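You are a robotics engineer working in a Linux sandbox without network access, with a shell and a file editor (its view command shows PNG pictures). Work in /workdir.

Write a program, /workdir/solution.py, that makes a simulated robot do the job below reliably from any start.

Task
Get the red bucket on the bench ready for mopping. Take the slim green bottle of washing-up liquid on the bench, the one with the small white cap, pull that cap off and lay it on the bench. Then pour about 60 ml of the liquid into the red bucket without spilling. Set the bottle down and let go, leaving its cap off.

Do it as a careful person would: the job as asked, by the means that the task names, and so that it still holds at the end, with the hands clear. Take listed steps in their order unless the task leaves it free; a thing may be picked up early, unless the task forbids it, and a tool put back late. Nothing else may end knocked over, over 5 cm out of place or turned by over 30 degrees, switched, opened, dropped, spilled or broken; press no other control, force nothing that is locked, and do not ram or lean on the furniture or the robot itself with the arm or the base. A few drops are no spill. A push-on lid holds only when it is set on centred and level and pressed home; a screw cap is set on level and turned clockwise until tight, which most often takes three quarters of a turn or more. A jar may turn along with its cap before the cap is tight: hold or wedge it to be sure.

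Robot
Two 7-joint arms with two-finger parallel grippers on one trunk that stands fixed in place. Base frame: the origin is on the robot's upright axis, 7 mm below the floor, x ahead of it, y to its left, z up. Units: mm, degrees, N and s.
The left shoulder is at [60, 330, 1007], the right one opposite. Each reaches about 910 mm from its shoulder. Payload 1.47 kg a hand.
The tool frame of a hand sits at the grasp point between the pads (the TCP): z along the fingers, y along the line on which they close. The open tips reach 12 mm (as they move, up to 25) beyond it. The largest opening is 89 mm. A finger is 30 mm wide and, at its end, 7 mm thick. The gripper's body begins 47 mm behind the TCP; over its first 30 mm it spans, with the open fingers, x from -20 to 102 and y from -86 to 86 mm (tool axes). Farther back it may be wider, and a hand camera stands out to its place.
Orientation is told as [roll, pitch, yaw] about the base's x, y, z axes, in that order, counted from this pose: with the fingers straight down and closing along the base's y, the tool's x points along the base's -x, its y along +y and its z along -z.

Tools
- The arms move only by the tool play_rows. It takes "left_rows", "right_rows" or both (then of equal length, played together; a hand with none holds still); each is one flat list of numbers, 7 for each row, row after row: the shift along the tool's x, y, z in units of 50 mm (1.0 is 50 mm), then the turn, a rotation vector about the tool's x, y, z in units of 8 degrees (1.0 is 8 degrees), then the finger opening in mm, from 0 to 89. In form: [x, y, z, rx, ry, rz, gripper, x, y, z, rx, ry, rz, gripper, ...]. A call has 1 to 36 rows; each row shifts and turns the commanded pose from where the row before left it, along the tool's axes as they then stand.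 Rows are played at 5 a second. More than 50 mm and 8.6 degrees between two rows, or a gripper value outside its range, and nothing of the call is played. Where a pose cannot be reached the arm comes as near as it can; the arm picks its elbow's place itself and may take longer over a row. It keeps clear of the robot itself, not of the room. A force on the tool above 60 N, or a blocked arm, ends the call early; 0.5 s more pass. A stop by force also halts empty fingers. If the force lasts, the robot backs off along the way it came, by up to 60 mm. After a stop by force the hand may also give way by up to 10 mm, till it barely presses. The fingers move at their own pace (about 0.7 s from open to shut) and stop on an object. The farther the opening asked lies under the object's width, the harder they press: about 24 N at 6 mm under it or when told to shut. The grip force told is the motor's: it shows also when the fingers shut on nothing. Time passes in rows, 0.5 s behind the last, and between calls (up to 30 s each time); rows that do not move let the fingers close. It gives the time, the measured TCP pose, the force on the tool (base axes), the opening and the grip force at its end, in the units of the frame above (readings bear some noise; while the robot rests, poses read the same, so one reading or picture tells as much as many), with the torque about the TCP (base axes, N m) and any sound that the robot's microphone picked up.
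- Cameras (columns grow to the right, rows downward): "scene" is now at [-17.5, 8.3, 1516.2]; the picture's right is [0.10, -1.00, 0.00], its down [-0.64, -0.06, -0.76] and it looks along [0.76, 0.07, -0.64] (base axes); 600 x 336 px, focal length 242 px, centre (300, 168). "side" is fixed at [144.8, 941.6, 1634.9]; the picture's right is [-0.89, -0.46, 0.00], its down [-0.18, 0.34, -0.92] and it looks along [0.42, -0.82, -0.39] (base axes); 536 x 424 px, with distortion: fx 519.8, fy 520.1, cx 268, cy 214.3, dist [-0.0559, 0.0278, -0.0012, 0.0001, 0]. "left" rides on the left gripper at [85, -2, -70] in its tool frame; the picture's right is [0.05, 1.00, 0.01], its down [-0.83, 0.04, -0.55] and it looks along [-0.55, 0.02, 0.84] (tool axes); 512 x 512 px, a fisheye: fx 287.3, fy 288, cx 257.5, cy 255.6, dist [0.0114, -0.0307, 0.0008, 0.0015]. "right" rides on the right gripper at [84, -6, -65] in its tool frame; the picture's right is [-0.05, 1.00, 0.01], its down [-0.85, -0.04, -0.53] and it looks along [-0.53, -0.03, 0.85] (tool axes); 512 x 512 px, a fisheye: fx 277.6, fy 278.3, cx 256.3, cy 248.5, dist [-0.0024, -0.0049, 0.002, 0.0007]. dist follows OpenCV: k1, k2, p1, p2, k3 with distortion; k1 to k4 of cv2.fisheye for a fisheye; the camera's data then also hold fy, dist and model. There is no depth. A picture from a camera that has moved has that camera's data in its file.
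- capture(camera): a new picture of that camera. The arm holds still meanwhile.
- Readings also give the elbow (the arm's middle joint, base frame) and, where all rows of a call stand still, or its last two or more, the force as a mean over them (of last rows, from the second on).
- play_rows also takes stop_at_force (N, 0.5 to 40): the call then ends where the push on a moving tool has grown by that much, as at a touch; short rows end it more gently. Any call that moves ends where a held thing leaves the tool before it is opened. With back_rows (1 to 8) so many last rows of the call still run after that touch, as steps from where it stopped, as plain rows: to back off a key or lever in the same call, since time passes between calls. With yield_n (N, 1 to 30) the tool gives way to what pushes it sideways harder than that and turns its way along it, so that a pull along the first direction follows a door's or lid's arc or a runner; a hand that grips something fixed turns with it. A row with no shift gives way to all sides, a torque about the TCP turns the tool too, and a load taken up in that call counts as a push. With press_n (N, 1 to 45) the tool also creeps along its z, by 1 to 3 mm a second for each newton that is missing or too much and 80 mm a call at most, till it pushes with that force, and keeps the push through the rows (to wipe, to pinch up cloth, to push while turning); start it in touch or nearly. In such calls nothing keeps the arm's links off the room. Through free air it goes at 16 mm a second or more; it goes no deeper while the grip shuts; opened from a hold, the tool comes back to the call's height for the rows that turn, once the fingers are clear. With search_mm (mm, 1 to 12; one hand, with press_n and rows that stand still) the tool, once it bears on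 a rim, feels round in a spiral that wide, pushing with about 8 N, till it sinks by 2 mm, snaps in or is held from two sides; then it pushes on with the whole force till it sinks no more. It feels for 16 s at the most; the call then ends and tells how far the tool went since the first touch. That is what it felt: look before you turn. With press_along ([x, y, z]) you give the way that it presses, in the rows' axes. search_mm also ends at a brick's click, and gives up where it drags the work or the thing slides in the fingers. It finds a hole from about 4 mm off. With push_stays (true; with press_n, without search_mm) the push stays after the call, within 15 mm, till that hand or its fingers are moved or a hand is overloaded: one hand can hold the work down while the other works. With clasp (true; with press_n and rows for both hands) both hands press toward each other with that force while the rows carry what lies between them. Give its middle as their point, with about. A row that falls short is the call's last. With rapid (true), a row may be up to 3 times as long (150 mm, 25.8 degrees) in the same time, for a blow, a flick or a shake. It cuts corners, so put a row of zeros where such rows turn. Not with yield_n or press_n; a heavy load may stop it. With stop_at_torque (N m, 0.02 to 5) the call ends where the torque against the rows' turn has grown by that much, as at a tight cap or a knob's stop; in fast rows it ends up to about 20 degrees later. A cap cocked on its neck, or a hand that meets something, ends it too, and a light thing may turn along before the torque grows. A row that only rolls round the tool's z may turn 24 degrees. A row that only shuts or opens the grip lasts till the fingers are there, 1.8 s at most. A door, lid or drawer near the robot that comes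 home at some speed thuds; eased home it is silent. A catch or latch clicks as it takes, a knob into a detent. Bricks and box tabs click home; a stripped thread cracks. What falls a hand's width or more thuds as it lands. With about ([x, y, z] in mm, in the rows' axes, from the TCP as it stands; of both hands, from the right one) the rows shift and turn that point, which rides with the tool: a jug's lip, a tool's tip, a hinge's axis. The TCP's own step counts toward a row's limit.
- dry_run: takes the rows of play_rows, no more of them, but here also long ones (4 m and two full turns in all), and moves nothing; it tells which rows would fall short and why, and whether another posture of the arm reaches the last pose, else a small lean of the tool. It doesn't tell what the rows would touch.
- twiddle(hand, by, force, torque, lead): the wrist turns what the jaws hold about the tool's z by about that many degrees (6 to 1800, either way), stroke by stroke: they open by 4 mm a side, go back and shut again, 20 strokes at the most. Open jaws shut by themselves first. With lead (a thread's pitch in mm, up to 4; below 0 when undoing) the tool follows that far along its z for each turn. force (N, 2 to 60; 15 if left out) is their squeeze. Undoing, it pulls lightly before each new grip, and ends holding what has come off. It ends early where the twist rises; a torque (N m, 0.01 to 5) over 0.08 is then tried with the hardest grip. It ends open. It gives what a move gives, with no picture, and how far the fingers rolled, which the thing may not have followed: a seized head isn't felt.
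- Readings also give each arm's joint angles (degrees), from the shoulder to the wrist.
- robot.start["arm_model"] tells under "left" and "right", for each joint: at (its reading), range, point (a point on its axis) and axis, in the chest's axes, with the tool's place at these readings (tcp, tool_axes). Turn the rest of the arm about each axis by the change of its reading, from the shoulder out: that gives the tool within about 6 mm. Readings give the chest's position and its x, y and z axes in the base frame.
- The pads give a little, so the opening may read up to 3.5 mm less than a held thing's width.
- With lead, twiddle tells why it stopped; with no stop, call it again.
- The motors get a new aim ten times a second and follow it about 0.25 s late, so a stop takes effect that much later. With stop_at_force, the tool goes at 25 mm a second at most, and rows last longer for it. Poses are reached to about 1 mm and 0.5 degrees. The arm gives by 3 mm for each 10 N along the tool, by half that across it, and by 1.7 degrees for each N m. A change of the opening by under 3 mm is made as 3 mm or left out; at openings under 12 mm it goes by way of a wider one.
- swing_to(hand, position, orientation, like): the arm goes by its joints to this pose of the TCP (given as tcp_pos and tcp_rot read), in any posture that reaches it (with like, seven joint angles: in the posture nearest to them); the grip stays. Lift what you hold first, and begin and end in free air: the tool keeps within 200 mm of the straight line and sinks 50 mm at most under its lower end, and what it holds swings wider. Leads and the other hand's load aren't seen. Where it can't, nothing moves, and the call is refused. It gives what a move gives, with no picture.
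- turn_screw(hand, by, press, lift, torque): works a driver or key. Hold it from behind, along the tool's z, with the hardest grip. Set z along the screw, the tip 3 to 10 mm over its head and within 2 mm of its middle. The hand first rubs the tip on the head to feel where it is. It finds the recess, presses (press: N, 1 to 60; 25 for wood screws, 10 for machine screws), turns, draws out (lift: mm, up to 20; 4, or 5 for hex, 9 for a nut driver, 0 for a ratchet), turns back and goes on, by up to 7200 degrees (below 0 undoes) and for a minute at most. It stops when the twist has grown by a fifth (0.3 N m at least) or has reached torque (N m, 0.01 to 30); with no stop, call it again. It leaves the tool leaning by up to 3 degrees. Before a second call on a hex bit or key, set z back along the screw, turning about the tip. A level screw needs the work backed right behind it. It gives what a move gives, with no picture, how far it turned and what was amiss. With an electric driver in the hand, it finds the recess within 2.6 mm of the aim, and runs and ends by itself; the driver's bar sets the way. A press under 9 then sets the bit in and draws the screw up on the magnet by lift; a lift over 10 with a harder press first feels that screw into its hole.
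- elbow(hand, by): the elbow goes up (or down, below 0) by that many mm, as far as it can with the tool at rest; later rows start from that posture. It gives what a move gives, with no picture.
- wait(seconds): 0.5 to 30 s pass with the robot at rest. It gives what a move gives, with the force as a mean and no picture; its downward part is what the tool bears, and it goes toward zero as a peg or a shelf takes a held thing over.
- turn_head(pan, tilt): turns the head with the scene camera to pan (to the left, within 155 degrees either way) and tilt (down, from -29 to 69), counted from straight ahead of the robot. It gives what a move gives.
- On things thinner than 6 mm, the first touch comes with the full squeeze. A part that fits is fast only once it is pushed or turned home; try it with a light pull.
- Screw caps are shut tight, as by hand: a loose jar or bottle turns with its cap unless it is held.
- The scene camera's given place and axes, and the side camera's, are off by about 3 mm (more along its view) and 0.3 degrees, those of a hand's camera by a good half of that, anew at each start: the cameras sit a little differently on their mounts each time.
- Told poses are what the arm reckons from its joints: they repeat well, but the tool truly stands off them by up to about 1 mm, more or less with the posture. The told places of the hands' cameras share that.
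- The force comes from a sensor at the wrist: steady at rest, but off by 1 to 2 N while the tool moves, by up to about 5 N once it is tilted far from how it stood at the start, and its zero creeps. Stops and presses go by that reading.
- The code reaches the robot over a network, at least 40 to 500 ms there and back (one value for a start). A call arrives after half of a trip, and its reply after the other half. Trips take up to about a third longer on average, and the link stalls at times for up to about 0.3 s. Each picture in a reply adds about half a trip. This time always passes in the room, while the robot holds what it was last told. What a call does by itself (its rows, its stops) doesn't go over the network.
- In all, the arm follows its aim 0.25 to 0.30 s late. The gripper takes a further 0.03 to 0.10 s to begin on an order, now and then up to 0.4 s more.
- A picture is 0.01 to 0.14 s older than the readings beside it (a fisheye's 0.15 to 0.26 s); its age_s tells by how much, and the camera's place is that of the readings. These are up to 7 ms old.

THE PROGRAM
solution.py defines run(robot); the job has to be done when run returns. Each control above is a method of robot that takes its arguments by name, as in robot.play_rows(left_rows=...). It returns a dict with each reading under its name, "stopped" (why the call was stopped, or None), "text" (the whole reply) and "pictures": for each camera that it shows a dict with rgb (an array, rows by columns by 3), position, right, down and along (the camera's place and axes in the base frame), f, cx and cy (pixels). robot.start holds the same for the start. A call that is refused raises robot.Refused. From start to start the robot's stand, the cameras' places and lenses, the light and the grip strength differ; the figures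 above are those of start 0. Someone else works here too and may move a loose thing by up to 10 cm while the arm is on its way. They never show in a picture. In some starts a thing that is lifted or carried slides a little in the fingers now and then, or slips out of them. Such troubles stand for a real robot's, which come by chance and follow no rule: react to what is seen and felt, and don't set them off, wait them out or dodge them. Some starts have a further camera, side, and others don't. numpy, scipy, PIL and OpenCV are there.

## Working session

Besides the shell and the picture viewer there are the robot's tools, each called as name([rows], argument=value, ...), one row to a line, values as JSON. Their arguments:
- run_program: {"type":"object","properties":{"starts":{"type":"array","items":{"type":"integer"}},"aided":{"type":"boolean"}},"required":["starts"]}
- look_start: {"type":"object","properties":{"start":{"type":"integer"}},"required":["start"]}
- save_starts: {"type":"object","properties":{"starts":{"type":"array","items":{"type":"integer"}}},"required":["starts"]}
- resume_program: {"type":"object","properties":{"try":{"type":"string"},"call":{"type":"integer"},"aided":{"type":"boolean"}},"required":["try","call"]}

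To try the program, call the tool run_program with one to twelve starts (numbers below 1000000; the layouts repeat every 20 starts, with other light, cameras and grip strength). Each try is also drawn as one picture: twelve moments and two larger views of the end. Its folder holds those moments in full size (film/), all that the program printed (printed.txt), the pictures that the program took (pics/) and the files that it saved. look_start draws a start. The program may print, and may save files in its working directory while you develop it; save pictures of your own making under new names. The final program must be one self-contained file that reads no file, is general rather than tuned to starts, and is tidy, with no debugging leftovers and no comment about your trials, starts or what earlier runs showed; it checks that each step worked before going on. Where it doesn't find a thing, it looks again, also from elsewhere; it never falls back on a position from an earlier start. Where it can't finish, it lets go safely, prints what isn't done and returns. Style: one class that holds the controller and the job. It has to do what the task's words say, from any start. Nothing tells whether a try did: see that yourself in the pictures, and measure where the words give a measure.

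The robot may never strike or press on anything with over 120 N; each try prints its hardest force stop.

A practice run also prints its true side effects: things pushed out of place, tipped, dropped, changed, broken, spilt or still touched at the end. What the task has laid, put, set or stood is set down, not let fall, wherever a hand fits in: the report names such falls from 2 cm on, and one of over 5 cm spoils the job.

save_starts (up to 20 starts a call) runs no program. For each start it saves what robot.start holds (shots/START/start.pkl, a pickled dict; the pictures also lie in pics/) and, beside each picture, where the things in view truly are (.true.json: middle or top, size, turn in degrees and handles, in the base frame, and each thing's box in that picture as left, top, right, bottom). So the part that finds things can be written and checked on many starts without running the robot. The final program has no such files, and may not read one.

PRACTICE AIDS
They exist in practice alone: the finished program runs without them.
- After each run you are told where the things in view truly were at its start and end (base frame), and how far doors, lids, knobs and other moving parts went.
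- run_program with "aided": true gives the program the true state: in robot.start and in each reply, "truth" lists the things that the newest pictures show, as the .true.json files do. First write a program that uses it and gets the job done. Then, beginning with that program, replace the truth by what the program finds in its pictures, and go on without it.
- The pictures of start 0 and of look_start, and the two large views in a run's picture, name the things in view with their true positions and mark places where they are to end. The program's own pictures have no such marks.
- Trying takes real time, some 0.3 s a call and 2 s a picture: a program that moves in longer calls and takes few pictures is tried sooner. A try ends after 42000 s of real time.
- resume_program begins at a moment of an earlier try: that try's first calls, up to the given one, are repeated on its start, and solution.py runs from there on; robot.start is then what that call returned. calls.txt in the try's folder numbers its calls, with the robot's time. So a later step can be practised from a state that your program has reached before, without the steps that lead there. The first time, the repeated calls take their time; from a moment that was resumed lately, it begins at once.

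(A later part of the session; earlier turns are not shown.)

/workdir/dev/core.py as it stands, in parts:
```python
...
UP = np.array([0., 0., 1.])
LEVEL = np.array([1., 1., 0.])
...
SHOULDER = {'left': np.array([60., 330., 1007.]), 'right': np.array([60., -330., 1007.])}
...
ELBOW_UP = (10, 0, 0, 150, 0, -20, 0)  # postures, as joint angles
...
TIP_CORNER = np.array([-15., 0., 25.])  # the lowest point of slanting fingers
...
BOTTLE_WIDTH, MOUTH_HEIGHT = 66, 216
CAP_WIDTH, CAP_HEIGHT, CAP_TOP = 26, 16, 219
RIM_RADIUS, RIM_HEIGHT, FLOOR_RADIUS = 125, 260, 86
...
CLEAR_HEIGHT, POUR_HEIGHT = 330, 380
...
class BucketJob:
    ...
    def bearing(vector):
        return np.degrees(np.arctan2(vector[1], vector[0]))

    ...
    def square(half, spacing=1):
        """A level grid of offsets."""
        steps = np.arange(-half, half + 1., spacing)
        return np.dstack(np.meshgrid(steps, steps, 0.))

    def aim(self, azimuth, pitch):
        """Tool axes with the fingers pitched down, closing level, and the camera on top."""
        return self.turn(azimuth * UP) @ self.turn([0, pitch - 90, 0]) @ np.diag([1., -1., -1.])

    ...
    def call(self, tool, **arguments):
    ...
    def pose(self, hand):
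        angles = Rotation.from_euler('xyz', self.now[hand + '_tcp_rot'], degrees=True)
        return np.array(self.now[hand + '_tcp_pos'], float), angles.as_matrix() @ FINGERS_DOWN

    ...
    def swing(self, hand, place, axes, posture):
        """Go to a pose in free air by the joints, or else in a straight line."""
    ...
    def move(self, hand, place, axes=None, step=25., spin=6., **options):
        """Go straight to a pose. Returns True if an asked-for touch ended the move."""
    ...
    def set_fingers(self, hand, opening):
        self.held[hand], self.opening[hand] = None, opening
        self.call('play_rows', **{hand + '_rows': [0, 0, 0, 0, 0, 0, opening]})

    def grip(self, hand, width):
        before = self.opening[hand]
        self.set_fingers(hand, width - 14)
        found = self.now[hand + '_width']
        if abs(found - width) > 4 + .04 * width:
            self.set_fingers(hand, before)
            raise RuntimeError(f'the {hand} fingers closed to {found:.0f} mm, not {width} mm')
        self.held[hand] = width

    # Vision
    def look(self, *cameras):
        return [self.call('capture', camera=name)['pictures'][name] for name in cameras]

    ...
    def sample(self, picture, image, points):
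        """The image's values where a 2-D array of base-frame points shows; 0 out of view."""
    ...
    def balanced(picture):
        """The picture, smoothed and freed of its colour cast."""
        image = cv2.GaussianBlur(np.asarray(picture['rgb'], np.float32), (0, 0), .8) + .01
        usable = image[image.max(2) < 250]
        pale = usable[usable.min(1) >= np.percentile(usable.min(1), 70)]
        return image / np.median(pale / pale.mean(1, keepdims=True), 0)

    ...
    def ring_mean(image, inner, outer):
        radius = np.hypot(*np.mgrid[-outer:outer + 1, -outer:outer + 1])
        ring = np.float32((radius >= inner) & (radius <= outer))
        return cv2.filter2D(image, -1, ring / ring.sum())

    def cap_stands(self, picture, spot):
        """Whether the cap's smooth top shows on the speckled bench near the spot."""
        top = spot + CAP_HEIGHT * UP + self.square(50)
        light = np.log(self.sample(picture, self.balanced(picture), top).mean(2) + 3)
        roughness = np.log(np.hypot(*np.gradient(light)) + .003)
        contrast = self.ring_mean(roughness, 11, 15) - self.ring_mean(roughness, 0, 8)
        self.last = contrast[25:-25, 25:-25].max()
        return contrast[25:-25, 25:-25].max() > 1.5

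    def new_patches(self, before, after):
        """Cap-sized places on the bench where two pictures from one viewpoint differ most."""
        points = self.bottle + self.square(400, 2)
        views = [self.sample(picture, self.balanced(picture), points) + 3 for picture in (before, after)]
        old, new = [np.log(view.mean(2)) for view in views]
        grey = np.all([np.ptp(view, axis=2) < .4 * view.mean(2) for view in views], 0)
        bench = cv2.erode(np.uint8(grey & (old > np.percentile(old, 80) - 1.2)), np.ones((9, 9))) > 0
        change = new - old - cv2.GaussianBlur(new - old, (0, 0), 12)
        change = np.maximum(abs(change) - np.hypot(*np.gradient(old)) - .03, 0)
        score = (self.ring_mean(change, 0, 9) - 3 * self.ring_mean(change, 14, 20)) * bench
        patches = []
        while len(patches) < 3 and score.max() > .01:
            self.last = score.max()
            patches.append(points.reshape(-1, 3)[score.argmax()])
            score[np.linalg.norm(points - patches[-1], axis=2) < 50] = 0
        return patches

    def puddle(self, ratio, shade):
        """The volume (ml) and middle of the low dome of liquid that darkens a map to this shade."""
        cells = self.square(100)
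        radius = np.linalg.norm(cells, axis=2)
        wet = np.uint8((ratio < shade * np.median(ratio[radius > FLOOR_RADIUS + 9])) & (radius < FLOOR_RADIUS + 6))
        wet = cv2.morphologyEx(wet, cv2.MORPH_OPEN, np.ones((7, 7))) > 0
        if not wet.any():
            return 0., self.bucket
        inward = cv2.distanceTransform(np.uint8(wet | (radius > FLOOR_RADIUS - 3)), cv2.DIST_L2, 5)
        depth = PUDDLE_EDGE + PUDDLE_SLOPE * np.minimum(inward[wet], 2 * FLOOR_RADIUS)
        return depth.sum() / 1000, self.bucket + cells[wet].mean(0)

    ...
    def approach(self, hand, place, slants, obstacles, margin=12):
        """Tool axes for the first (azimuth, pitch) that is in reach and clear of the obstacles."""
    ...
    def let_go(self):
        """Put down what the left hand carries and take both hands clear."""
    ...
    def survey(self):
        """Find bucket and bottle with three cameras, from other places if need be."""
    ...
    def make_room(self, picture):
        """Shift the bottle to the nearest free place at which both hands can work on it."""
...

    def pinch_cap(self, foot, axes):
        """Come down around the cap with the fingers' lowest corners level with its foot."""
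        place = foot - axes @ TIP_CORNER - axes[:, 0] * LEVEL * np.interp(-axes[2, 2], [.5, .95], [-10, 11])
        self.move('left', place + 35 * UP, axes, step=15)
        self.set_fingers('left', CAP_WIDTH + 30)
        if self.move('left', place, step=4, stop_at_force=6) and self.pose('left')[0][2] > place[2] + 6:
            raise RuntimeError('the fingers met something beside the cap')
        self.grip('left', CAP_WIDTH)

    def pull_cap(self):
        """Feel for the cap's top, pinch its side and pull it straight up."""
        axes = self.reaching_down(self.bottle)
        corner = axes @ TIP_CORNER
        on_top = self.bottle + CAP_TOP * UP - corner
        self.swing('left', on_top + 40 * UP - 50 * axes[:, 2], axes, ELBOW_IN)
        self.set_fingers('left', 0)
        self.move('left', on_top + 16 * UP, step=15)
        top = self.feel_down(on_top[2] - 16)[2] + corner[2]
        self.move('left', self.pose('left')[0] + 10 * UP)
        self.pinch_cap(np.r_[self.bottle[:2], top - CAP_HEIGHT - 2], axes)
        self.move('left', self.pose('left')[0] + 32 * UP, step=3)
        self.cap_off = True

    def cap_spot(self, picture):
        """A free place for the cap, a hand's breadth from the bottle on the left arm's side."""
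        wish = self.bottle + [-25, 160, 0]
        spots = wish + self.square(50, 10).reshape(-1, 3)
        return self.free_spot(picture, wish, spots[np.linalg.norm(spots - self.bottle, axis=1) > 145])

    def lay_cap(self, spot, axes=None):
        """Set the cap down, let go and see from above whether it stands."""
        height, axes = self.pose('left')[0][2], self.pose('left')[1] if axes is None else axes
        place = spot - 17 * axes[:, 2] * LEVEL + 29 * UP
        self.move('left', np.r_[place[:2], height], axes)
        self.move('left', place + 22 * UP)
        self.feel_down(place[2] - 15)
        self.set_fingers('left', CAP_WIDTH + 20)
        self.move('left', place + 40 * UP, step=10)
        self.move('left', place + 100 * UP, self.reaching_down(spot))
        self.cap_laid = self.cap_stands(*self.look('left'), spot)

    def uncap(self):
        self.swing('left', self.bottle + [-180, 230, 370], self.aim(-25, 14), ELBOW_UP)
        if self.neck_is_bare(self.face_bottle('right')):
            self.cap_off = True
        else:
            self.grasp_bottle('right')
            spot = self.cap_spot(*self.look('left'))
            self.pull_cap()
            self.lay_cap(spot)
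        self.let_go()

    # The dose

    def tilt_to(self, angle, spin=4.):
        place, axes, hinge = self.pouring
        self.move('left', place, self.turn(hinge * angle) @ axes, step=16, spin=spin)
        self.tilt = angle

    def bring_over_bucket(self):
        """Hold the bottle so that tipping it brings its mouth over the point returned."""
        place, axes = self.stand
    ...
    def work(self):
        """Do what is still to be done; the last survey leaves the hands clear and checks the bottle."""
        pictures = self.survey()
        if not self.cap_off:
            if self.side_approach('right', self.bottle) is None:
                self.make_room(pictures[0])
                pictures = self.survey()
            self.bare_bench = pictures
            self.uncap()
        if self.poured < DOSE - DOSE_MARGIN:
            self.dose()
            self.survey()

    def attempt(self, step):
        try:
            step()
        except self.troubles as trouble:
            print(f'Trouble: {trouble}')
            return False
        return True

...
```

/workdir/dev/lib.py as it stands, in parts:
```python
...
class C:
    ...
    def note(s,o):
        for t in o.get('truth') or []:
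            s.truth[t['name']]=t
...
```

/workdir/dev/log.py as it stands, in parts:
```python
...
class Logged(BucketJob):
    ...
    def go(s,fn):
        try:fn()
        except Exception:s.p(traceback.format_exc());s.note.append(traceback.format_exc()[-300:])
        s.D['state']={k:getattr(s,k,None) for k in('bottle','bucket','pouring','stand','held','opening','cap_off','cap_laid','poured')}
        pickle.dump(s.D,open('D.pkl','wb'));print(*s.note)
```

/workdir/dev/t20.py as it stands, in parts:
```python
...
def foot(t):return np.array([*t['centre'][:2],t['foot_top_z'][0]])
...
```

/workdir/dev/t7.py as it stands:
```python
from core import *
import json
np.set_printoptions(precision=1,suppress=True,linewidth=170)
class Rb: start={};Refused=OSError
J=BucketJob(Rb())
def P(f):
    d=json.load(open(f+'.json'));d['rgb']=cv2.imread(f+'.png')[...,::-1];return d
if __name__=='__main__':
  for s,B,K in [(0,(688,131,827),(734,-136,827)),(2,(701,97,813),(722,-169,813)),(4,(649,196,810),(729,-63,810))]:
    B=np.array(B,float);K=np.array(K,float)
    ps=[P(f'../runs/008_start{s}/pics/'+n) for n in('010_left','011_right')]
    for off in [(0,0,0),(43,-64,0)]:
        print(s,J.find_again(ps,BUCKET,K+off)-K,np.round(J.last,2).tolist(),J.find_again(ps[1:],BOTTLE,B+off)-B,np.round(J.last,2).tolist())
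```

```bash
cd /workdir/dev; cp core.py core_v4.py; python3 - <<'EOF'
import re
s=open('core.py').read()
def rep(a,b,n=1):
    global s
    assert s.count(a)==n,(a,s.count(a))
    s=s.replace(a,b)
i=s.index('    def new_patches');j=s.index('    def puddle')
s=s[:i]+'''    def scan_bench(self, middle):
        """Maps of the bench's brightness around a point, from three places above it."""
        maps = []
        for aside in (-130, 0, 130):
            place = middle + [-50, aside, CLEAR_HEIGHT]
            self.swing('left', place, self.aim(self.bearing(place - SHOULDER['left']), 45), ELBOW_UP)
            self.call('wait', seconds=.5)
            picture, = self.look('left')
            maps.append(self.sample(picture, self.balanced(picture), middle + 10 * UP + self.square(340, 2)))
        return np.log(np.mean(maps, 3) + 12)

    def find_cap(self):
        """The cap-sized place at which the bench has changed since the cap was on the bottle."""
        middle, before = self.bare_bench
        scores = []
        for old, new in zip(before, self.scan_bench(middle)):
            change = abs(new - old - np.median(new - old)) - np.hypot(*np.gradient(old))
            change = np.interp(change, [.02, .08], [0, 1])
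            scores.append(self.ring_mean(change, 0, 7) - 2 * self.ring_mean(change, 12, 20))
        score = np.median(scores, 0)
        self.last = score.max()
        if score.max() < .25:
            raise RuntimeError('the cap is not in view on the bench')
        return middle + self.square(340, 2).reshape(-1, 3)[score.argmax()]

'''+s[j:]
rep('''    def grip(self, hand, width):
        before = self.opening[hand]
        self.set_fingers(hand, width - 14)
        found = self.now[hand + '_width']
        if abs(found - width) > 4 + .04 * width:
            self.set_fingers(hand, before)
            raise RuntimeError(f'the {hand} fingers closed to {found:.0f} mm, not {width} mm')
        self.held[hand] = width
''','''    def grip(self, hand, *widths):
        """Close the fingers on a thing that has one of these widths, the widest first."""
        before = self.opening[hand]
        for width in widths:
            self.set_fingers(hand, width - 14)
            found = self.now[hand + '_width']
            if abs(found - width) < 4 + .04 * width:
                self.held[hand] = width
                return
        self.set_fingers(hand, before)
        raise RuntimeError(f'the {hand} fingers closed to {found:.0f} mm, not {widths[0]} mm')
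''')
rep("contrast[25:-25, 25:-25].max() > 1.5","contrast[25:-25, 25:-25].max() > 2.2")
rep('''    def pinch_cap(self, foot, axes):
        """Come down around the cap with the fingers' lowest corners level with its foot."""
        place = foot - axes @ TIP_CORNER - axes[:, 0] * LEVEL * np.interp(-axes[2, 2], [.5, .95], [-10, 11])
        self.move('left', place + 35 * UP, axes, step=15)
''','''    def straddle_cap(self, foot, axes, height):
        """Come down around the cap with the fingers' lowest corners level with its foot."""
        place = foot - axes @ TIP_CORNER - axes[:, 0] * LEVEL * np.interp(-axes[2, 2], [.5, .95], [-10, 11])
        self.move('left', place + height * UP, axes, step=15)
''')
rep('''beside the cap')
        self.grip('left', CAP_WIDTH)
''','''beside the cap')
''')
rep('''        self.pinch_cap(np.r_[self.bottle[:2], top - CAP_HEIGHT - 2], axes)
''','''        self.straddle_cap(np.r_[self.bottle[:2], top - CAP_HEIGHT - 2], axes, 35)
        self.grip('left', CAP_WIDTH)
''')
rep('''    def cap_spot(self, picture):
        """A free place for the cap, a hand's breadth from the bottle on the left arm's side."""
        wish = self.bottle + [-25, 160, 0]
''','''    def cap_spot(self, nearer):
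        """A free place for the cap, a hand's breadth from the bottle on the left arm's side."""
        picture, = self.look('left')
        wish = self.bottle + [-nearer, 165, 0]
''')
rep("self.cap_spot(*self.look('left'))","self.cap_spot(25)")
rep('''    def lay_cap(self, spot, axes=None):''','''    def lay_cap(self, spot, axes):''')
rep('''        height, axes = self.pose('left')[0][2], self.pose('left')[1] if axes is None else axes
''','')
rep("self.move('left', np.r_[place[:2], height], axes)","self.move('left', np.r_[place[:2], self.pose('left')[0][2]], axes)")
rep("self.lay_cap(spot)","self.lay_cap(spot, self.pose('left')[1])")
rep('''    # The dose
''','''    def recover_cap(self):
        """Fetch a fallen cap to a free spot, and roll it over there till it stands."""
        obstacles = [(self.bucket, RIM_RADIUS, RIM_HEIGHT), (self.bottle, BOTTLE_WIDTH / 2, MOUTH_HEIGHT)]
        for _ in range(7):
            cap, spot = self.find_cap(), self.cap_spot(80)
            azimuth = self.bearing(cap - SHOULDER['left'])
            rolling = np.linalg.norm(cap - spot) < 70
            slants = product(azimuth + np.array([0, -30, 30, -60]), (30, 72) if rolling else (72, 50))
            axes = self.approach('left', cap + 25 * UP, slants, obstacles)
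            if axes is None:
                raise RuntimeError('the cap lies out of reach')
            self.move('left', cap + (CLEAR_HEIGHT - 40) * UP - 40 * axes[:, 2], axes)
            self.straddle_cap(cap, axes, 90)
            self.grip('left', CAP_WIDTH, CAP_HEIGHT)
            self.move('left', self.pose('left')[0] + (30 if rolling else MOUTH_HEIGHT + 20) * UP)
            azimuth = self.bearing(spot - SHOULDER['left'])
            if self.held['left'] == CAP_HEIGHT:
                self.lay_cap(spot, self.aim(azimuth + 90, 90))
            else:
                self.lay_cap(spot, self.aim(azimuth, 105 if rolling else np.degrees(np.arcsin(-axes[2, 2]))))
            if self.cap_laid:
                return
            self.let_go()

    # The dose
''')
rep('''                self.make_room(pictures[0])
                pictures = self.survey()
            self.bare_bench = pictures
            self.uncap()
''','''                self.make_room(pictures[0])
                self.survey()
            if self.bare_bench is None:
                middle = self.bottle + [0, 110, 0]
                self.bare_bench = middle, self.scan_bench(middle)
            self.uncap()
        if not self.cap_laid and not self.poured:
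            self.survey()
            self.attempt(self.recover_cap)
            self.let_go()
''')
open('core.py','w').write(s)
EOF
cat > tail5.py <<'EOF'
class Dev(Logged):
    first=True
    def scan_bench(s,m):
        s.keep=True
        try:r=super().scan_bench(m)
        finally:s.keep=False
        s.D.setdefault('scans',[]).append((m,r.astype(np.float32),s.cap()));return r
    def cap(s):
        t=[t for t in s.now.get('truth',[]) if 'cap' in t['name']]
        return t and (t[0]['centre'],t[0]['tilt'])
    def find_cap(s):
        c=None
        try:c=super().find_cap();return c
        finally:s.note.append(f'\nfound {c} {s.last:.2f} true {s.cap()}')
    def cap_stands(s,*a):
        r=super().cap_stands(*a);s.note.append('stands %.2f'%s.last);return r
    def grip(s,h,*w):
        super().grip(h,*w)
        if len(w)>1:s.note.append('w%.0f'%s.now['left_width'])
    def lay_cap(s,spot,axes):
        if not s.first:return super().lay_cap(spot,axes)
        s.first=False
        r=np.random.default_rng(int(s.now['time']*10))
        p=s.bottle+[r.uniform(-60,10),r.uniform(230,330),0]
        s.move('left',p+260*UP);s.move('left',p+80*UP,s.aim(r.uniform(-60,0),r.uniform(15,30)))
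        s.set_fingers('left',60)
    def dose(s):s.poured=60
def run(robot):
    d=Dev(robot);d.go(d.run)
EOF
cat core.py log.py tail5.py > ../solution.py; python3 -m py_compile ../solution.py
```

```text
(no output)
```

run_program(starts=[105,120,104,38], aided=true)

```text
start 105: the program ran to its end; ended at 181 s after 112 calls; force stops 0; side effects: dish liquid/cap tipped; picture: runs/018_start105/film.png
truly, at the start (base frame, mm): washing-up liquid middle [741.0, 144.0, 937.0], turned -4.0 degrees; bucket middle [777.0, -100.0, 959.0], turned 11.0 degrees
truly, at the end (base frame, mm): washing-up liquid middle [742.0, 144.0, 937.0], turned 8.0 degrees; bucket middle [777.0, -100.0, 959.0], turned 11.0 degrees; washing-up liquid cap middle [613.0, 314.0, 837.0], turned -172.0 degrees; red bucket bail middle [758.0, 0.0, 972.0], turned to -0.0 degrees (shut 0.0, open 264.0)
truly, parts that move: red bucket bail turns from 0 (shut) to 264 (open) degrees: -0 at the start, -0 to -0 on the way, -0 at the end; top bench drawer slides from 0 (shut) to 475 (open) mm: 0 at the start, 0 to 0 on the way, 0 at the end; second bench drawer slides from 0 (shut) to 475 (open) mm: 0 at the start, 0 to 0 on the way, 0 at the end; spray bottle trigger turns from 0 (shut) to 20 (open) degrees: -0 at the start, -0 to -0 on the way, -0 at the end
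Trouble: the left hand lost its hold
Trouble: the left hand lost its hold
Not done: the cap was not seen standing on the bench.
Poured about 60 ml.

found [714.9 370.3 827.4] 0.77 true ([719.0, 365.0, 842.0], 90) w26

start 120: the program ran to its end; ended at 115 s after 80 calls; force stops 0; side effects: dish liquid/cap tipped; picture: runs/018_start120/film.png
truly, at the start (base frame, mm): washing-up liquid middle [688.0, 131.0, 935.0], turned 5.0 degrees; bucket middle [734.0, -137.0, 957.0], turned 16.0 degrees
truly, at the end (base frame, mm): washing-up liquid middle [688.0, 131.0, 935.0], turned 5.0 degrees; bucket middle [734.0, -137.0, 957.0], turned 16.0 degrees; red bucket bail middle [707.0, -40.0, 970.0], turned to -0.0 degrees (shut 0.0, open 264.0); washing-up liquid cap middle [669.0, 328.0, 835.0], turned 17.0 degrees
truly, parts that move: red bucket bail turns from 0 (shut) to 264 (open) degrees: -0 at the start, -0 to -0 on the way, -0 at the end; top bench drawer slides from 0 (shut) to 475 (open) mm: 0 at the start, 0 to 0 on the way, 0 at the end; second bench drawer slides from 0 (shut) to 475 (open) mm: 0 at the start, 0 to 0 on the way, 0 at the end
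Trouble: the left hand lost its hold
Trouble: the left hand lost its hold
Not done: the cap was not seen standing on the bench.
Poured about 60 ml.

found [701.  398.1 828.5] 0.76 true ([702.0, 393.0, 840.0], 90) w29

start 104: the program ran to its end; ended at 222 s after 137 calls; force stops 0; side effects: none; picture: runs/018_start104/film.png
truly, at the start (base frame, mm): washing-up liquid middle [649.0, 196.0, 918.0], turned 6.0 degrees; bucket middle [729.0, -64.0, 940.0], turned 24.0 degrees
truly, at the end (base frame, mm): washing-up liquid middle [649.0, 197.0, 918.0], turned 7.0 degrees; bucket middle [729.0, -64.0, 940.0], turned 24.0 degrees; red bucket bail middle [689.0, 29.0, 953.0], turned to -0.0 degrees (shut 0.0, open 264.0); washing-up liquid cap middle [565.0, 364.0, 818.0], turned 15.0 degrees
truly, parts that move: red bucket bail turns from 0 (shut) to 264 (open) degrees: -0 at the start, -0 to -0 on the way, -0 at the end; top bench drawer slides from 0 (shut) to 475 (open) mm: 0 at the start, 0 to 0 on the way, 0 at the end; second bench drawer slides from 0 (shut) to 475 (open) mm: 0 at the start, 0 to 0 on the way, 0 at the end
Poured about 60 ml.

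found [600.9 507.1 810. ] 0.43 true ([595.0, 508.0, 818.0], 180) w25 stands 1.95 
found [558.9 371.1 810. ] 0.51 true ([559.0, 363.0, 818.0], 180) w26 stands 1.79 
found [562.9 369.1 810. ] 0.75 true ([563.0, 364.0, 823.0], 90) w26 stands 3.57

start 38: the program ran to its end; ended at 117 s after 74 calls; force stops 0; side effects: none; picture: runs/018_start38/film.png
truly, at the start (base frame, mm): washing-up liquid middle [726.0, 30.0, 929.0], turned 5.0 degrees; bucket middle [718.0, -218.0, 951.0], turned -3.0 degrees
truly, at the end (base frame, mm): washing-up liquid middle [727.0, 30.0, 929.0], turned 5.0 degrees; bucket middle [718.0, -218.0, 951.0], turned -3.0 degrees; red bucket bail middle [723.0, -117.0, 964.0], turned to -0.0 degrees (shut 0.0, open 264.0); washing-up liquid cap middle [694.0, 353.0, 829.0], turned 9.0 degrees
truly, parts that move: red bucket bail turns from 0 (shut) to 264 (open) degrees: -0 at the start, -0 to -0 on the way, -0 at the end; top bench drawer slides from 0 (shut) to 475 (open) mm: 0 at the start, 0 to 0 on the way, 0 at the end; second bench drawer slides from 0 (shut) to 475 (open) mm: 0 at the start, 0 to 0 on the way, 0 at the end
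Trouble: the fingers met something beside the cap
Not done: the cap was not seen standing on the bench.
Poured about 60 ml.

found [743.7 134.  819.8] 0.56 true ([694.0, 353.0, 829.0], 0)
```

```bash
cd /workdir/dev; cat > t30.py <<'EOF'
from t7 import *
import pickle,sys,glob
rows=[]
for f in sys.argv[1:]:
    D=pickle.load(open(f'../runs/{f}/D.pkl','rb'))
    m,before,_=D['scans'][0]
    for m,after,t in D['scans'][1:2]:
        row=[];S=[]
        for old,new in zip(before,after):
            ch=np.interp(abs(new-old-np.median(new-old))-np.hypot(*np.gradient(old)),[.02,.08],[0,1])
            S.append(J.ring_mean(ch,0,7)-2*J.ring_mean(ch,12,20))
            g=np.exp(new);g=g/g.max()*255
            im=np.dstack([g,g,np.maximum(g,ch*255)]).astype(np.uint8);im[...,:2]=im[...,:2]*(1-.7*ch[...,None])
            c=((np.array(t[0])-m)[:2]+340)/2;cv2.circle(im,tuple(map(int,c)),16,(0,255,0));row.append(im)
        print(f,[round(float(s[int(c[1])-4:int(c[1])+5,int(c[0])-4:int(c[0])+5].max()),2) for s in S])
        rows.append(np.vstack(row))
cv2.imwrite('/tmp/m.png',np.hstack(rows))
EOF
python3 t30.py 018_start{105,120,104,38}; grep -n -A7 "recover_cap/straddle_cap/move" ../runs/018_start105/log.txt | cut -c1-210; grep -n -A6 "recover_cap/straddle_cap/move" ../runs/018_start120/log.txt | cut -c1-210; grep -n "left the" ../runs/018_start{105,120}/log.txt | cut -c1-220; sed -n 30,50p ../runs/018_start120/log.txt | cut -c1-200
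```

```text
018_start105 [0.5, 0.77, 0.79]
018_start120 [0.63, 0.76, 0.82]
018_start104 [0.46, 0.0, 0.57]
018_start38 [-0.01, -0.03, 0.95]
114:98 155.1 attempt/recover_cap/straddle_cap/move l [711.6 370.4 945.8] [ 0.2 -0.3 -0.5] 88.8 [  7  24 -12  94   8  44  -5]  
115-99 157.0 attempt/recover_cap/straddle_cap/set_fingers l [711.6 370.2 945.9] [ 0.3 -0.2 -0.4] 55.9 [  7  24 -12  95   8  44  -5]  
116:100 162.3 attempt/recover_cap/straddle_cap/move l [711.9 369.9 856. ] [ 0.4  0.  -0.6] 55.9 [  6  31 -10 100  10  32  -6]  
117-101 163.6 recover_cap/grip/grip/set_fingers l [712.3 370.  857.4] [-0.8 -0.3  2.1] 25.6 [  6  31 -10 100  10  32  -6]  
118-102 166.3 attempt/recover_cap/move l [ 711.8  369.4 1090.9] [ 0.  -0.3 -1. ] 25.6 [  5  22 -12  74   6  66  -3]  
119-103 167.9 recover_cap/lay_cap/lay_cap/move l [ 658.8  311.7 1091. ] [ 0.3 -0.1 -0.7] 25.6 [ 11   9 -10  92   2  61  -1]  
120-104 170.8 recover_cap/lay_cap/lay_cap/move l [658.4 311.6 878.6] [-0.1 -0.4 -0.2] 11.5 [ 12  20 -10 114   6  29  -4] stopped in row 9 (left hand): the held thing left the tool;  
121-105 172.3 attempt/let_go/set_fingers l [658.4 311.6 878.6] [ 0.1 -0.2 -0.3] 88.3 [ 12  20 -10 114   6  29  -4]  
122-106 175.4 let_go/withdraw/move l [ 658.   311.8 1157. ] [ 0.4 -0.2 -0.3] 88.3 [ 11  11 -11  78   2  73  -1]  
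123-107 176.6 attempt/survey/swing r [ 470.2 -229.7 1199.9] [0.2 1.5 0.9] 88.8 [ 26 -49 -12 160   2  -7 -10]  
79:68 96.9 attempt/recover_cap/straddle_cap/move l [697.4 397.2 947.1] [ 0.2 -0.3 -0.2] 88.8 [ 1 22 -8 98  5 43 -3]  
80-69 98.0 attempt/recover_cap/straddle_cap/set_fingers l [697.4 397.4 947. ] [ 0.  -0.3 -0.3] 55.6 [ 1 22 -8 98  5 43 -3]  
81:70 103.2 attempt/recover_cap/straddle_cap/move l [697.2 397.3 857.3] [ 0.1  0.  -0.3] 55.6 [  0  29  -7 103   6  31  -4]  
82-71 104.4 recover_cap/grip/grip/set_fingers l [697.  397.  858.2] [ 0.1 -0.1  0. ] 29.2 [  0  29  -7 103   6  31  -4]  
83-72 106.3 attempt/recover_cap/move l [ 696.1  397.6 1005.7] [ 0.3 -0.3 -0.4] 11.5 [ 1 19 -8 92  4 52 -2] stopped in row 7 (left hand): the held thing left the tool;  
84-73 107.8 attempt/let_go/set_fingers l [ 696.4  397.5 1005.6] [-0.1 -0.2  0. ] 88.8 [ 1 19 -8 92  4 51 -2]  
85-74 109.8 let_go/withdraw/move l [ 696.   398.3 1156.9] [ 0.1 -0.1 -0.2] 88.8 [ 0 22 -8 62  4 78 -2]  
86-75 110.9 attempt/survey/swing r [ 470.2 -230.  1200. ] [ 1.  -0.8  1. ] 88.8 [ 26 -49 -11 160   3  -7 -12]  
87-76 113.8 attempt/survey/swing l [ 469.7  229.8 1200.5] [ 0.  -0.6  0. ] 88.8 [ 26 -49 -14 159 -10  -7  -2]  
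../runs/018_start105/log.txt:45:38 57.8 uncap/pull_cap/move l [ 738.9  146.  1091.6] [ 0.2 -0.1 -0.1] 11.5 [ 38  34 -39  64  30  67 -24] stopped in row 11 (left hand): the held thing left the tool; 
../runs/018_start105/log.txt:120:104 170.8 recover_cap/lay_cap/lay_cap/move l [658.4 311.6 878.6] [-0.1 -0.4 -0.2] 11.5 [ 12  20 -10 114   6  29  -4] stopped in row 9 (left hand): the held thing left the tool;  
../runs/018_start120/log.txt:46:39 58.2 uncap/lay_cap/move l [ 650.7  450.  1089.7] [ 0.2 -0.7  0.1] 11.5 [ 25  20 -51  83  31  74 -57] stopped in row 13 (left hand): the held thing left the tool; ['heard: thud']
../runs/018_start120/log.txt:83:72 106.3 attempt/recover_cap/move l [ 696.1  397.6 1005.7] [ 0.3 -0.3 -0.4] 11.5 [ 1 19 -8 92  4 52 -2] stopped in row 7 (left hand): the held thing left the tool;  
24 30.8 uncap/grasp_bottle/look right
   found bottle [688.2 132.3 828.5] [304.76, 1.0]
25 33.0 uncap/grasp_bottle/move r [682.7 129.3 913.3] [ 0.7 -0.3  1.3] 88.8 [ 27  70  42  72  36 -61 -58]  
26 34.3 grasp_bottle/grip/grip/set_fingers r [683.  129.2 914. ] [ 0.4 -0.2  0.8] 65.5 [ 27  70  42  72  36 -61 -58]  
27 34.3 uncap/cap_spot/look left
28 38.3 uncap/pull_cap/swing l [ 679.8  133.6 1163.3] [ 0.1 -1.  -0.5] 88.8 [ 42  32 -47  54  30  85 -22]  
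29 39.7 uncap/pull_cap/set_fingers l [ 679.8  134.7 1163.6] [ 0.2 -0.4  0.1] 0.0 [ 42  32 -47  54  30  85 -22]  
30 41.4 uncap/pull_cap/move l [ 693.6  126.6 1091.3] [ 0.3 -0.3  0.1] 0.0 [ 46  31 -46  68  29  73 -24]  
31 44.6 uncap/pull_cap/feel_down/move l [ 693.7  126.6 1072.6] [-0.1  0.   1. ] 0.0 [ 48  31 -45  72  28  69 -24] stopped in row 13 (left hand): the force on the tool changed 
32 45.5 uncap/pull_cap/feel_down/move l [ 693.8  126.6 1072.5] [-0.1 -0.3  2.9] 0.0 [ 48  31 -45  72  28  69 -24]  
33 46.4 uncap/pull_cap/move l [ 693.4  126.6 1080.7] [ 0.3 -0.3  0. ] 0.0 [ 47  31 -45  70  28  70 -24]  
34 47.3 uncap/pull_cap/straddle_cap/move l [ 683.9  132.2 1088.8] [ 0.  -0.4 -0.1] 0.0 [ 48  28 -46  73  27  70 -24]  
35 48.5 uncap/pull_cap/straddle_cap/set_fingers l [ 684.1  132.7 1089.5] [ 0.1 -0.4 -0.1] 56.1 [ 48  28 -46  73  27  70 -24]  
36 50.9 uncap/pull_cap/straddle_cap/move l [ 684.2  132.2 1055. ] [ 0.1 -0.5 -0.1] 56.1 [ 50  28 -45  79  27  64 -25]  
37 52.2 pull_cap/grip/grip/set_fingers l [ 684.4  132.5 1055. ] [0.4 0.3 0. ] 25.6 [ 50  28 -45  79  27  64 -25]  
38 55.0 uncap/pull_cap/move l [ 684.1  133.  1086.9] [ 0.  -0.5 -0.1] 25.6 [ 48  28 -45  74  26  70 -24]  ['heard: pop']
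39 58.2 uncap/lay_cap/move l [ 650.7  450.  1089.7] [ 0.2 -0.7  0.1] 11.5 [ 25  20 -51  83  31  74 -57] stopped in row 13 (left hand): the held thing left the tool; ['heard: thud']
40 59.7 <genexpr>/attempt/let_go/set_fingers l [ 650.3  450.1 1089.9] [ 0.  -0.2  0.1] 88.8 [ 25  20 -51  83  31  74 -57]  
41 60.9 attempt/let_go/withdraw/move l [ 650.5  450.1 1157.6] [ 0.  -0.3 -0.2] 88.8 [ 18  23 -50  67  32  86 -54]  
42 62.0 <genexpr>/attempt/let_go/set_fingers r [682.9 129.1 914.1] [ 0.5 -1.   1.1] 88.8 [ 27  70  42  72  36 -60 -58]  
43 64.4 attempt/let_go/withdraw/move r [590.9 104.2 983.2] [ 1.  -0.7  0.7] 88.8 [ 20  52  50 100  42 -72 -54]  
```

View /tmp/m.png

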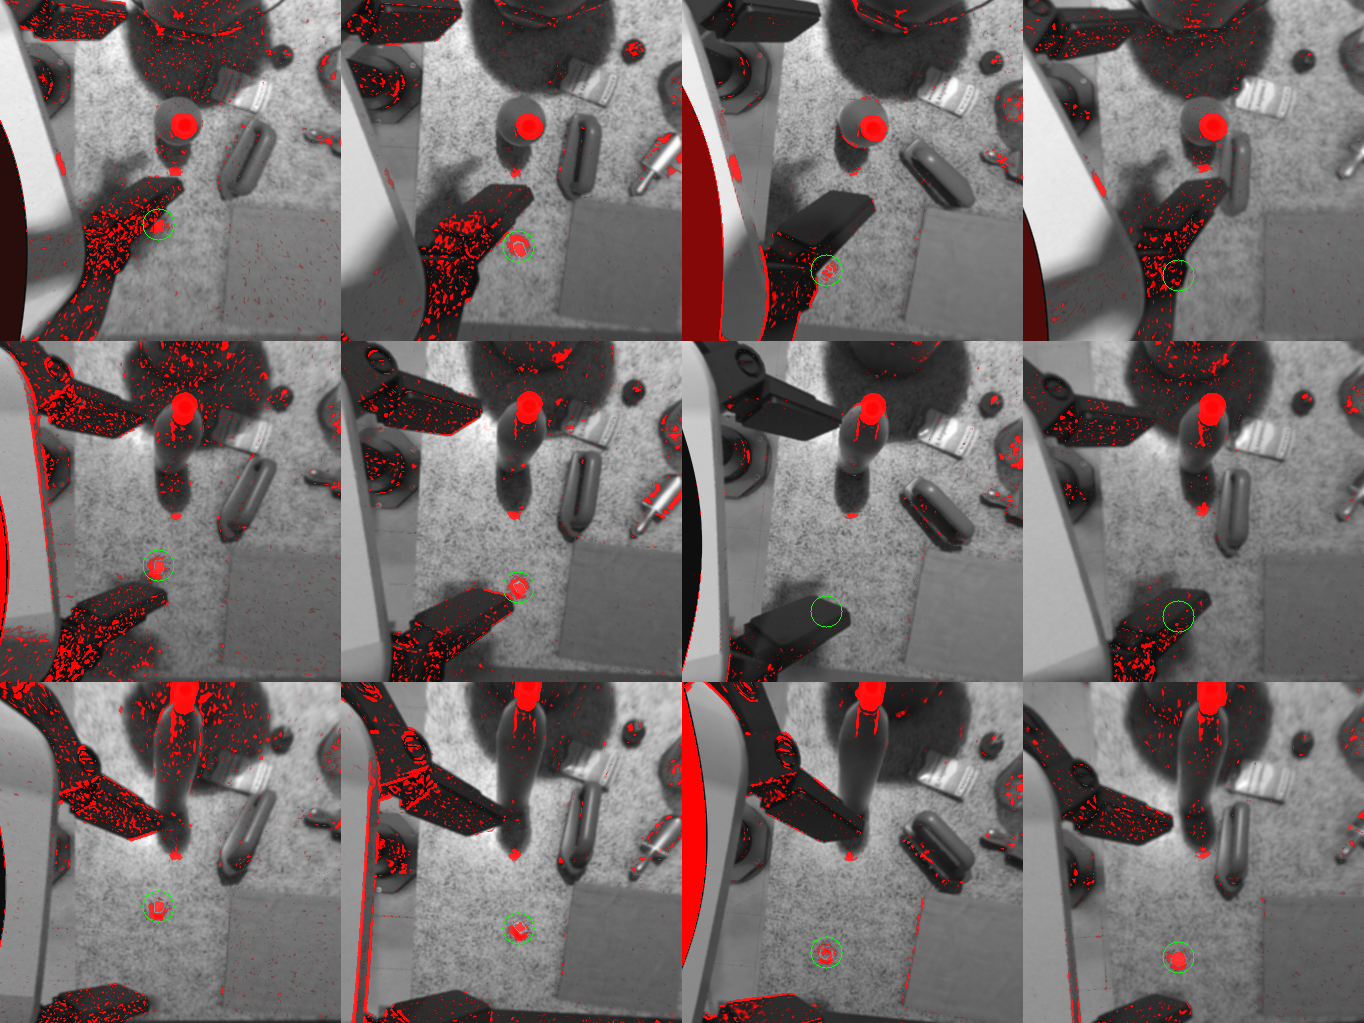

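```bash
cd /workdir/runs; for d in 01[3-6]_*; do python3 - $d <<'EOF'
import sys,re
d=sys.argv[1];L=open(d+'/log.txt').read().split('\n');out=[]
for i,l in enumerate(L):
    if 'bring_over_bucket/move' in l:
        z=float(re.search(r'\[(.*?)\]',l).group(1).split()[2])
        for m in L[i+1:i+5]:
            if 'found bottle [' in m:out.append('grip %.0f'%(z-float(re.search(r'\[(.*?)\]',m).group(1).split()[2])))
    if 'left the tool' in l:out.append('LOST '+' '.join(l.split()[1:3]))
print(d,out)
EOF
done; sed -n 40,46p 018_start105/log.txt | cut -c1-220; grep -n "pull_cap/move" 016_start105/log.txt 017_start105/log.txt | cut -c1-200; grep -n "" 018_start105/calls.txt | sed -n 36,44p | cut -c1-250
```

```text
013_start17 ['grip 85', 'grip 103']
013_start19 ['grip 78']
013_start3 ['grip 82', 'grip 80', 'grip 85']
013_start7 ['grip 120']
014_start11 ['grip 88']
014_start16 ['grip 85']
014_start3 ['grip 122']
014_start7 ['grip 83']
015_start26 ['grip 86']
015_start28 ['grip 84']
015_start29 ['grip 83']
015_start34 ['grip 88']
015_start35 ['grip 85']
015_start38 ['grip 81']
016_start101 ['grip 86']
016_start102 ['grip 86']
016_start103 ['grip 86']
016_start104 ['grip 84']
016_start105 ['grip 81']
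016_start107 []
016_start110 ['LOST 62.0 uncap/lay_cap/move', 'grip 86']
016_start112 ['grip 85']
016_start113 ['grip 110']
016_start117 ['grip 197']
016_start119 ['grip 98']
016_start120 ['grip 124']
33 48.4 uncap/pull_cap/move l [ 744.7  143.8 1083.9] [ 0.3  0.1 -0.5] 0.0 [ 38  36 -40  62  32  67 -24]  
34 49.5 uncap/pull_cap/straddle_cap/move l [ 737.3  147.2 1093.2] [ 0.3  0.2 -0.3] 0.0 [ 39  34 -41  64  31  67 -25]  
35 51.0 uncap/pull_cap/straddle_cap/set_fingers l [ 737.4  146.9 1093.1] [ 0.1  0.2 -0.5] 55.9 [ 39  34 -40  64  31  67 -25]  
36 53.5 uncap/pull_cap/straddle_cap/move l [ 738.1  147.  1058.9] [ 0.1  0.1 -0.4] 55.9 [ 40  34 -40  71  31  61 -26]  
37 54.7 pull_cap/grip/grip/set_fingers l [ 738.2  146.8 1058.6] [ 0.4  0.3 -0.5] 25.6 [ 40  34 -40  71  31  61 -26]  
38 57.8 uncap/pull_cap/move l [ 738.9  146.  1091.6] [ 0.2 -0.1 -0.1] 11.5 [ 38  34 -39  64  30  67 -24] stopped in row 11 (left hand): the held thing left the tool; 
39 59.3 <genexpr>/attempt/let_go/set_fingers l [ 739.2  146.3 1091.9] [ 0.3  0.3 -0.3] 88.8 [ 38  34 -39  64  30  67 -24]  
016_start105/log.txt:28:21 33.6 uncap/pull_cap/move l [ 746.4  142.3 1091.6] [ 0.1  0.  -0.2] 0.0 [ 37  36 -40  60  32  68 -24]  
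016_start105/log.txt:31:24 38.5 uncap/pull_cap/move l [ 745.3  142.8 1084.2] [-0.1 -0.1 -0.5] 0.0 [ 38  36 -40  63  31  66 -24]  
016_start105/log.txt:36:29 47.5 uncap/pull_cap/move l [ 738.5  145.8 1090.2] [ 0.2 -0.2 -0.7] 25.6 [ 38  34 -39  65  30  66 -24]  ['heard: pop']
017_start105/log.txt:28:21 33.3 job/uncap/pull_cap/move l [ 744.8  143.5 1091.9] [ 0.  -0.4  0.1] 0.0 [ 38  37 -41  60  32  69 -24]  
017_start105/log.txt:31:24 38.1 job/uncap/pull_cap/move l [ 744.5  143.8 1084.1] [ 0.4 -0.4  0. ] 0.0 [ 38  36 -41  62  32  67 -24]  
017_start105/log.txt:36:29 47.1 job/uncap/pull_cap/move l [ 736.8  147.  1090.8] [ 0.3 -0.3 -0.7] 25.6 [ 39  34 -40  65  30  67 -24]  ['heard: pop']
36:36 53.5 s play_rows
37:37 54.7 s play_rows
38:38 57.8 s play_rows
39:39 59.3 s play_rows
40:40 60.6 s play_rows
41:41 61.9 s play_rows
42:42 64.4 s play_rows
43:43 66.5 s play_rows
44:44 69.1 s swing_to
```

```bash
cd /workdir/runs; sed -n 60,100p 018_start105/log.txt | grep -v "found\|look" | cut -c1-200; python3 - <<'EOF'
import pickle
for s in (105,120):
    D=pickle.load(open(f'/workdir/runs/018_start{s}/D.pkl','rb'))
    for n,who,tool,t,o in D['calls']:
        if o.get('stopped') and 'left the' in o['stopped']:print(s,n,o['stopped'])
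EOF
ls 018_start105/film 018_start105/pics | tr '\n' ' '
```

```text
51 81.0 uncap/face_bottle/swing r [ 619.7   88.7 1157.3] [-0.1  1.1  1.1] 88.8 [  5  32  62  96  58 -48 -74]  
54 84.4 uncap/face_bottle/move r [651.8 102.8 982.5] [0.1 1.4 0.9] 88.8 [  9  56  54  99  29 -59 -57]  
57 87.3 uncap/grasp_bottle/move r [684.1 117.3 942.7] [0.5 1.5 0.7] 88.8 [ 14  63  50  88  25 -55 -56]  
59 89.7 uncap/grasp_bottle/move r [739.8 144.  912.5] [0.  1.1 1.4] 88.8 [ 23  74  44  64  25 -44 -59]  
60 91.0 grasp_bottle/grip/grip/set_fingers r [739.8 144.2 912.6] [0.1 1.6 1.4] 65.5 [ 23  74  44  63  26 -44 -59]  
62 96.1 uncap/pull_cap/swing l [ 729.   152.1 1161.4] [0.4 0.2 0. ] 88.8 [ 34  36 -42  49  32  79 -22]  
63 97.6 uncap/pull_cap/set_fingers l [ 728.9  151.9 1161.3] [ 0.4  0.2 -0.3] 0.0 [ 34  36 -42  50  32  79 -22]  
64 99.3 uncap/pull_cap/move l [ 746.1  144.7 1091.7] [ 0.1 -0.3 -0.3] 0.0 [ 37  36 -40  61  32  68 -24]  
65 102.3 uncap/pull_cap/feel_down/move l [ 746.2  145.  1076. ] [-0.1  0.1  0.6] 0.0 [ 38  36 -40  64  32  65 -25] stopped in row 12 (left hand): the force on the tool changed 
66 103.2 uncap/pull_cap/feel_down/move l [ 746.1  145.  1075.9] [0.  0.  2.5] 0.0 [ 38  36 -40  65  32  65 -25]  
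67 104.1 uncap/pull_cap/move l [ 745.9  145.  1084.2] [ 0.2 -0.3 -0.5] 0.0 [ 38  36 -40  63  32  66 -24]  
68 105.2 uncap/pull_cap/straddle_cap/move l [ 739.3  148.5 1093.1] [ 0.2 -0.6 -0.6] 0.0 [ 38  34 -40  64  31  67 -24]  
69 106.5 uncap/pull_cap/straddle_cap/set_fingers l [ 739.3  148.5 1093.2] [ 0.4 -0.5 -0.6] 55.6 [ 38  34 -40  64  31  67 -24]  
70 109.0 uncap/pull_cap/straddle_cap/move l [ 738.1  147.9 1057.6] [ 0.1 -0.2 -0.3] 55.6 [ 40  33 -40  72  31  60 -26]  
71 110.2 pull_cap/grip/grip/set_fingers l [ 738.8  148.7 1058. ] [ 0.9  2.2 -0.6] 25.9 [ 40  33 -40  71  31  61 -26]  
72 113.2 uncap/pull_cap/move l [ 738.8  146.8 1089.9] [ 0.2 -0.3  0.1] 25.9 [ 38  34 -40  65  30  66 -24]  ['heard: pop']
73 115.8 uncap/lay_cap/move l [ 689.6  383.3 1087.7] [ 0.5  0.  -0.6] 25.9 [ 27  19 -44  85  31  64 -48]  
74 118.4 uncap/lay_cap/move l [688.3 383.3 907.2] [-0.3  0.  -0.7] 25.6 [   9   25  -28  113   97   54 -125]  
75 119.7 uncap/lay_cap/set_fingers l [688.4 383.6 907.2] [-0.4  0.  -0.7] 60.0 [   9   25  -28  113   97   54 -125]  
76 121.0 uncap/let_go/set_fingers l [688.4 383.6 907.1] [-0.3  0.  -0.6] 88.8 [   9   25  -28  113   97   54 -125]  
77 123.9 uncap/let_go/withdraw/move l [ 687.8  384.7 1158. ] [ 0.4  0.2 -0.6] 88.8 [ 12   6 -31 100  67  55 -88]  
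78 125.0 uncap/let_go/set_fingers r [740.  144.3 912.7] [0.4 1.3 1. ] 88.8 [ 23  74  44  63  26 -44 -59]  
79 127.5 uncap/let_go/withdraw/move r [654.6 104.1 982.9] [0.2 1.2 1. ] 88.8 [ 10  54  52  98  29 -58 -55]  
80 129.6 uncap/let_go/withdraw/move r [ 653.9  103.9 1157.7] [0.4 1.3 1. ] 88.8 [ 14  36  52  85  61 -43 -78]  
81 132.2 attempt/survey/swing r [ 469.2 -229.9 1200.1] [0.2 1.4 1. ] 88.8 [ 26 -49 -12 160   2  -7 -10]  
82 134.9 attempt/survey/swing l [ 469.4  229.4 1200.3] [ 0.2 -0.3 -0.9] 88.8 [ 25 -49 -13 160  -7  -7  -4]  
83 136.1 attempt/survey l [ 470.3  230.  1200.1] [ 0.1 -0.4 -0.9] 88.8 [ 25 -49 -13 159  -7  -7  -4]  
105 38 stopped in row 11 (left hand): the held thing left the tool; the commanded pose is now the measured one
105 104 stopped in row 9 (left hand): the held thing left the tool; the commanded pose is now the measured one
120 39 stopped in row 13 (left hand): the held thing left the tool; the commanded pose is now the measured one
120 72 stopped in row 7 (left hand): the held thing left the tool; the commanded pose is now the measured one
018_start105/film: 00_0s.png 01_14s.png 02_26s.png 03_47s.png 04_59s.png 05_74s.png 06_87s.png 07_109s.png 08_124s.png 09_145s.png 10_164s.png 11_181s.png  018_start105/pics: 000_left.json 000_left.png 000_right.json 000_right.png 000_scene.json 000_scene.png 000_side.json 000_side.png 005_left.json 005_left.png 006_right.json 006_right.png 007_scene.json 007_scene.png 011_left.json 011_left.png 014_left.json 014_left.png 018_left.json 018_left.png 022_right.json 022_right.png 023_left.json 023_left.png 025_right.json 025_right.png 026_left.json 026_left.png 029_right.json 029_right.png 032_left.json 032_left.png 058_left.json 058_left.png 059_right.json 059_right.png 060_scene.json 060_scene.png 064_right.json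 064_right.png 065_left.json 065_left.png 067_right.json 067_right.png 068_left.json 068_left.png 071_right.json 071_right.png 074_left.json 074_left.png 103_left.json 103_left.png 104_right.json 104_right.png 105_scene.json 105_scene.png 108_left.json 108_left.png 112_left.json 112_left.png 115_left.json 115_left.png 116_left.json 116_left.png 133_left.json 133_left.png 134_right.json 134_right.png 135_scene.json 135_scene.png 
```

```bash
cd /workdir/dev; cat > t31.py <<'EOF'
from t7 import *
import pickle,sys,glob
def det(m): return J.ring_mean(abs(cv2.GaussianBlur(m,(0,0),1)-cv2.GaussianBlur(m,(0,0),5)),0,8)
for f in sys.argv[1:]:
    D=pickle.load(open(f'../runs/{f}/D.pkl','rb'))
    m,before,_=D['scans'][0];pts=m+J.square(340,2)
    for m,after,t in D['scans'][1:]:
        S=[];R=[]
        for old,new in zip(before,after):
            ch=np.interp(abs(new-old-np.median(new-old))-np.hypot(*np.gradient(old)),[.02,.08],[0,1])
            S.append(J.ring_mean(ch,0,7)-2*J.ring_mean(ch,12,20));R.append(det(new)/det(old))
        S=np.array(S);R=np.array(R);sc=np.median(S,0);d=np.linalg.norm((pts-t[0])[...,:2],axis=2)
        i=np.unravel_index(np.where(d<10,S.max(0),-1).argmax(),d.shape);j=np.unravel_index(np.where(d>30,sc,-1).argmax(),d.shape)
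        s2=np.median(S*(R>1.1),0)
        print(f,t[1],'true',S[:,i[0],i[1]].round(2).tolist(),R[:,i[0],i[1]],'false',S[:,j[0],j[1]].round(2).tolist(),R[:,j[0],j[1]],(pts[j]-m)[:2],'| %.2f %.2f'%(s2[d<10].max(),s2[d>30].max()))
EOF
python3 t31.py 018_start{105,120,104,38}
```

```text
018_start105 90 true [0.42, 0.75, 0.79] [1.6 3.1 6.1] false [0.59, 0.39, 0.57] [1.3 1.4 1. ] [10.  4.] | 0.77 0.39
018_start120 90 true [0.57, 0.76, 0.82] [3.6 3.1 7.2] false [0.41, 0.52, 0.65] [1.  1.  0.8] [6. 4.] | 0.76 0.29
018_start104 180 true [0.28, -0.01, 0.57] [0.9 1.1 3.5] false [0.19, 0.36, 0.43] [1.2 1.2 0.8] [-2.  6.] | 0.00 0.22
018_start104 180 true [0.14, 0.51, 0.71] [1.2 2.9 5.3] false [0.21, 0.38, 0.43] [1.1 1.2 1. ] [-2.  4.] | 0.51 0.27
018_start104 90 true [0.47, 0.8, 0.72] [1.6 4.5 5.1] false [0.23, 0.35, 0.37] [1.2 1.1 1. ] [-2.  4.] | 0.75 0.28
018_start38 0 true [-0.05, -0.07, 0.95] [1.  0.9 4.3] false [0.56, 0.64, 0.29] [1.1 1.  1. ] [20. -8.] | 0.00 0.08/workdir/dev/t31.py:11: RuntimeWarning: divide by zero encountered in divide
  S.append(J.ring_mean(ch,0,7)-2*J.ring_mean(ch,12,20));R.append(det(new)/det(old))
/workdir/dev/t31.py:11: RuntimeWarning: invalid value encountered in divide
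  S.append(J.ring_mean(ch,0,7)-2*J.ring_mean(ch,12,20));R.append(det(new)/det(old))
```

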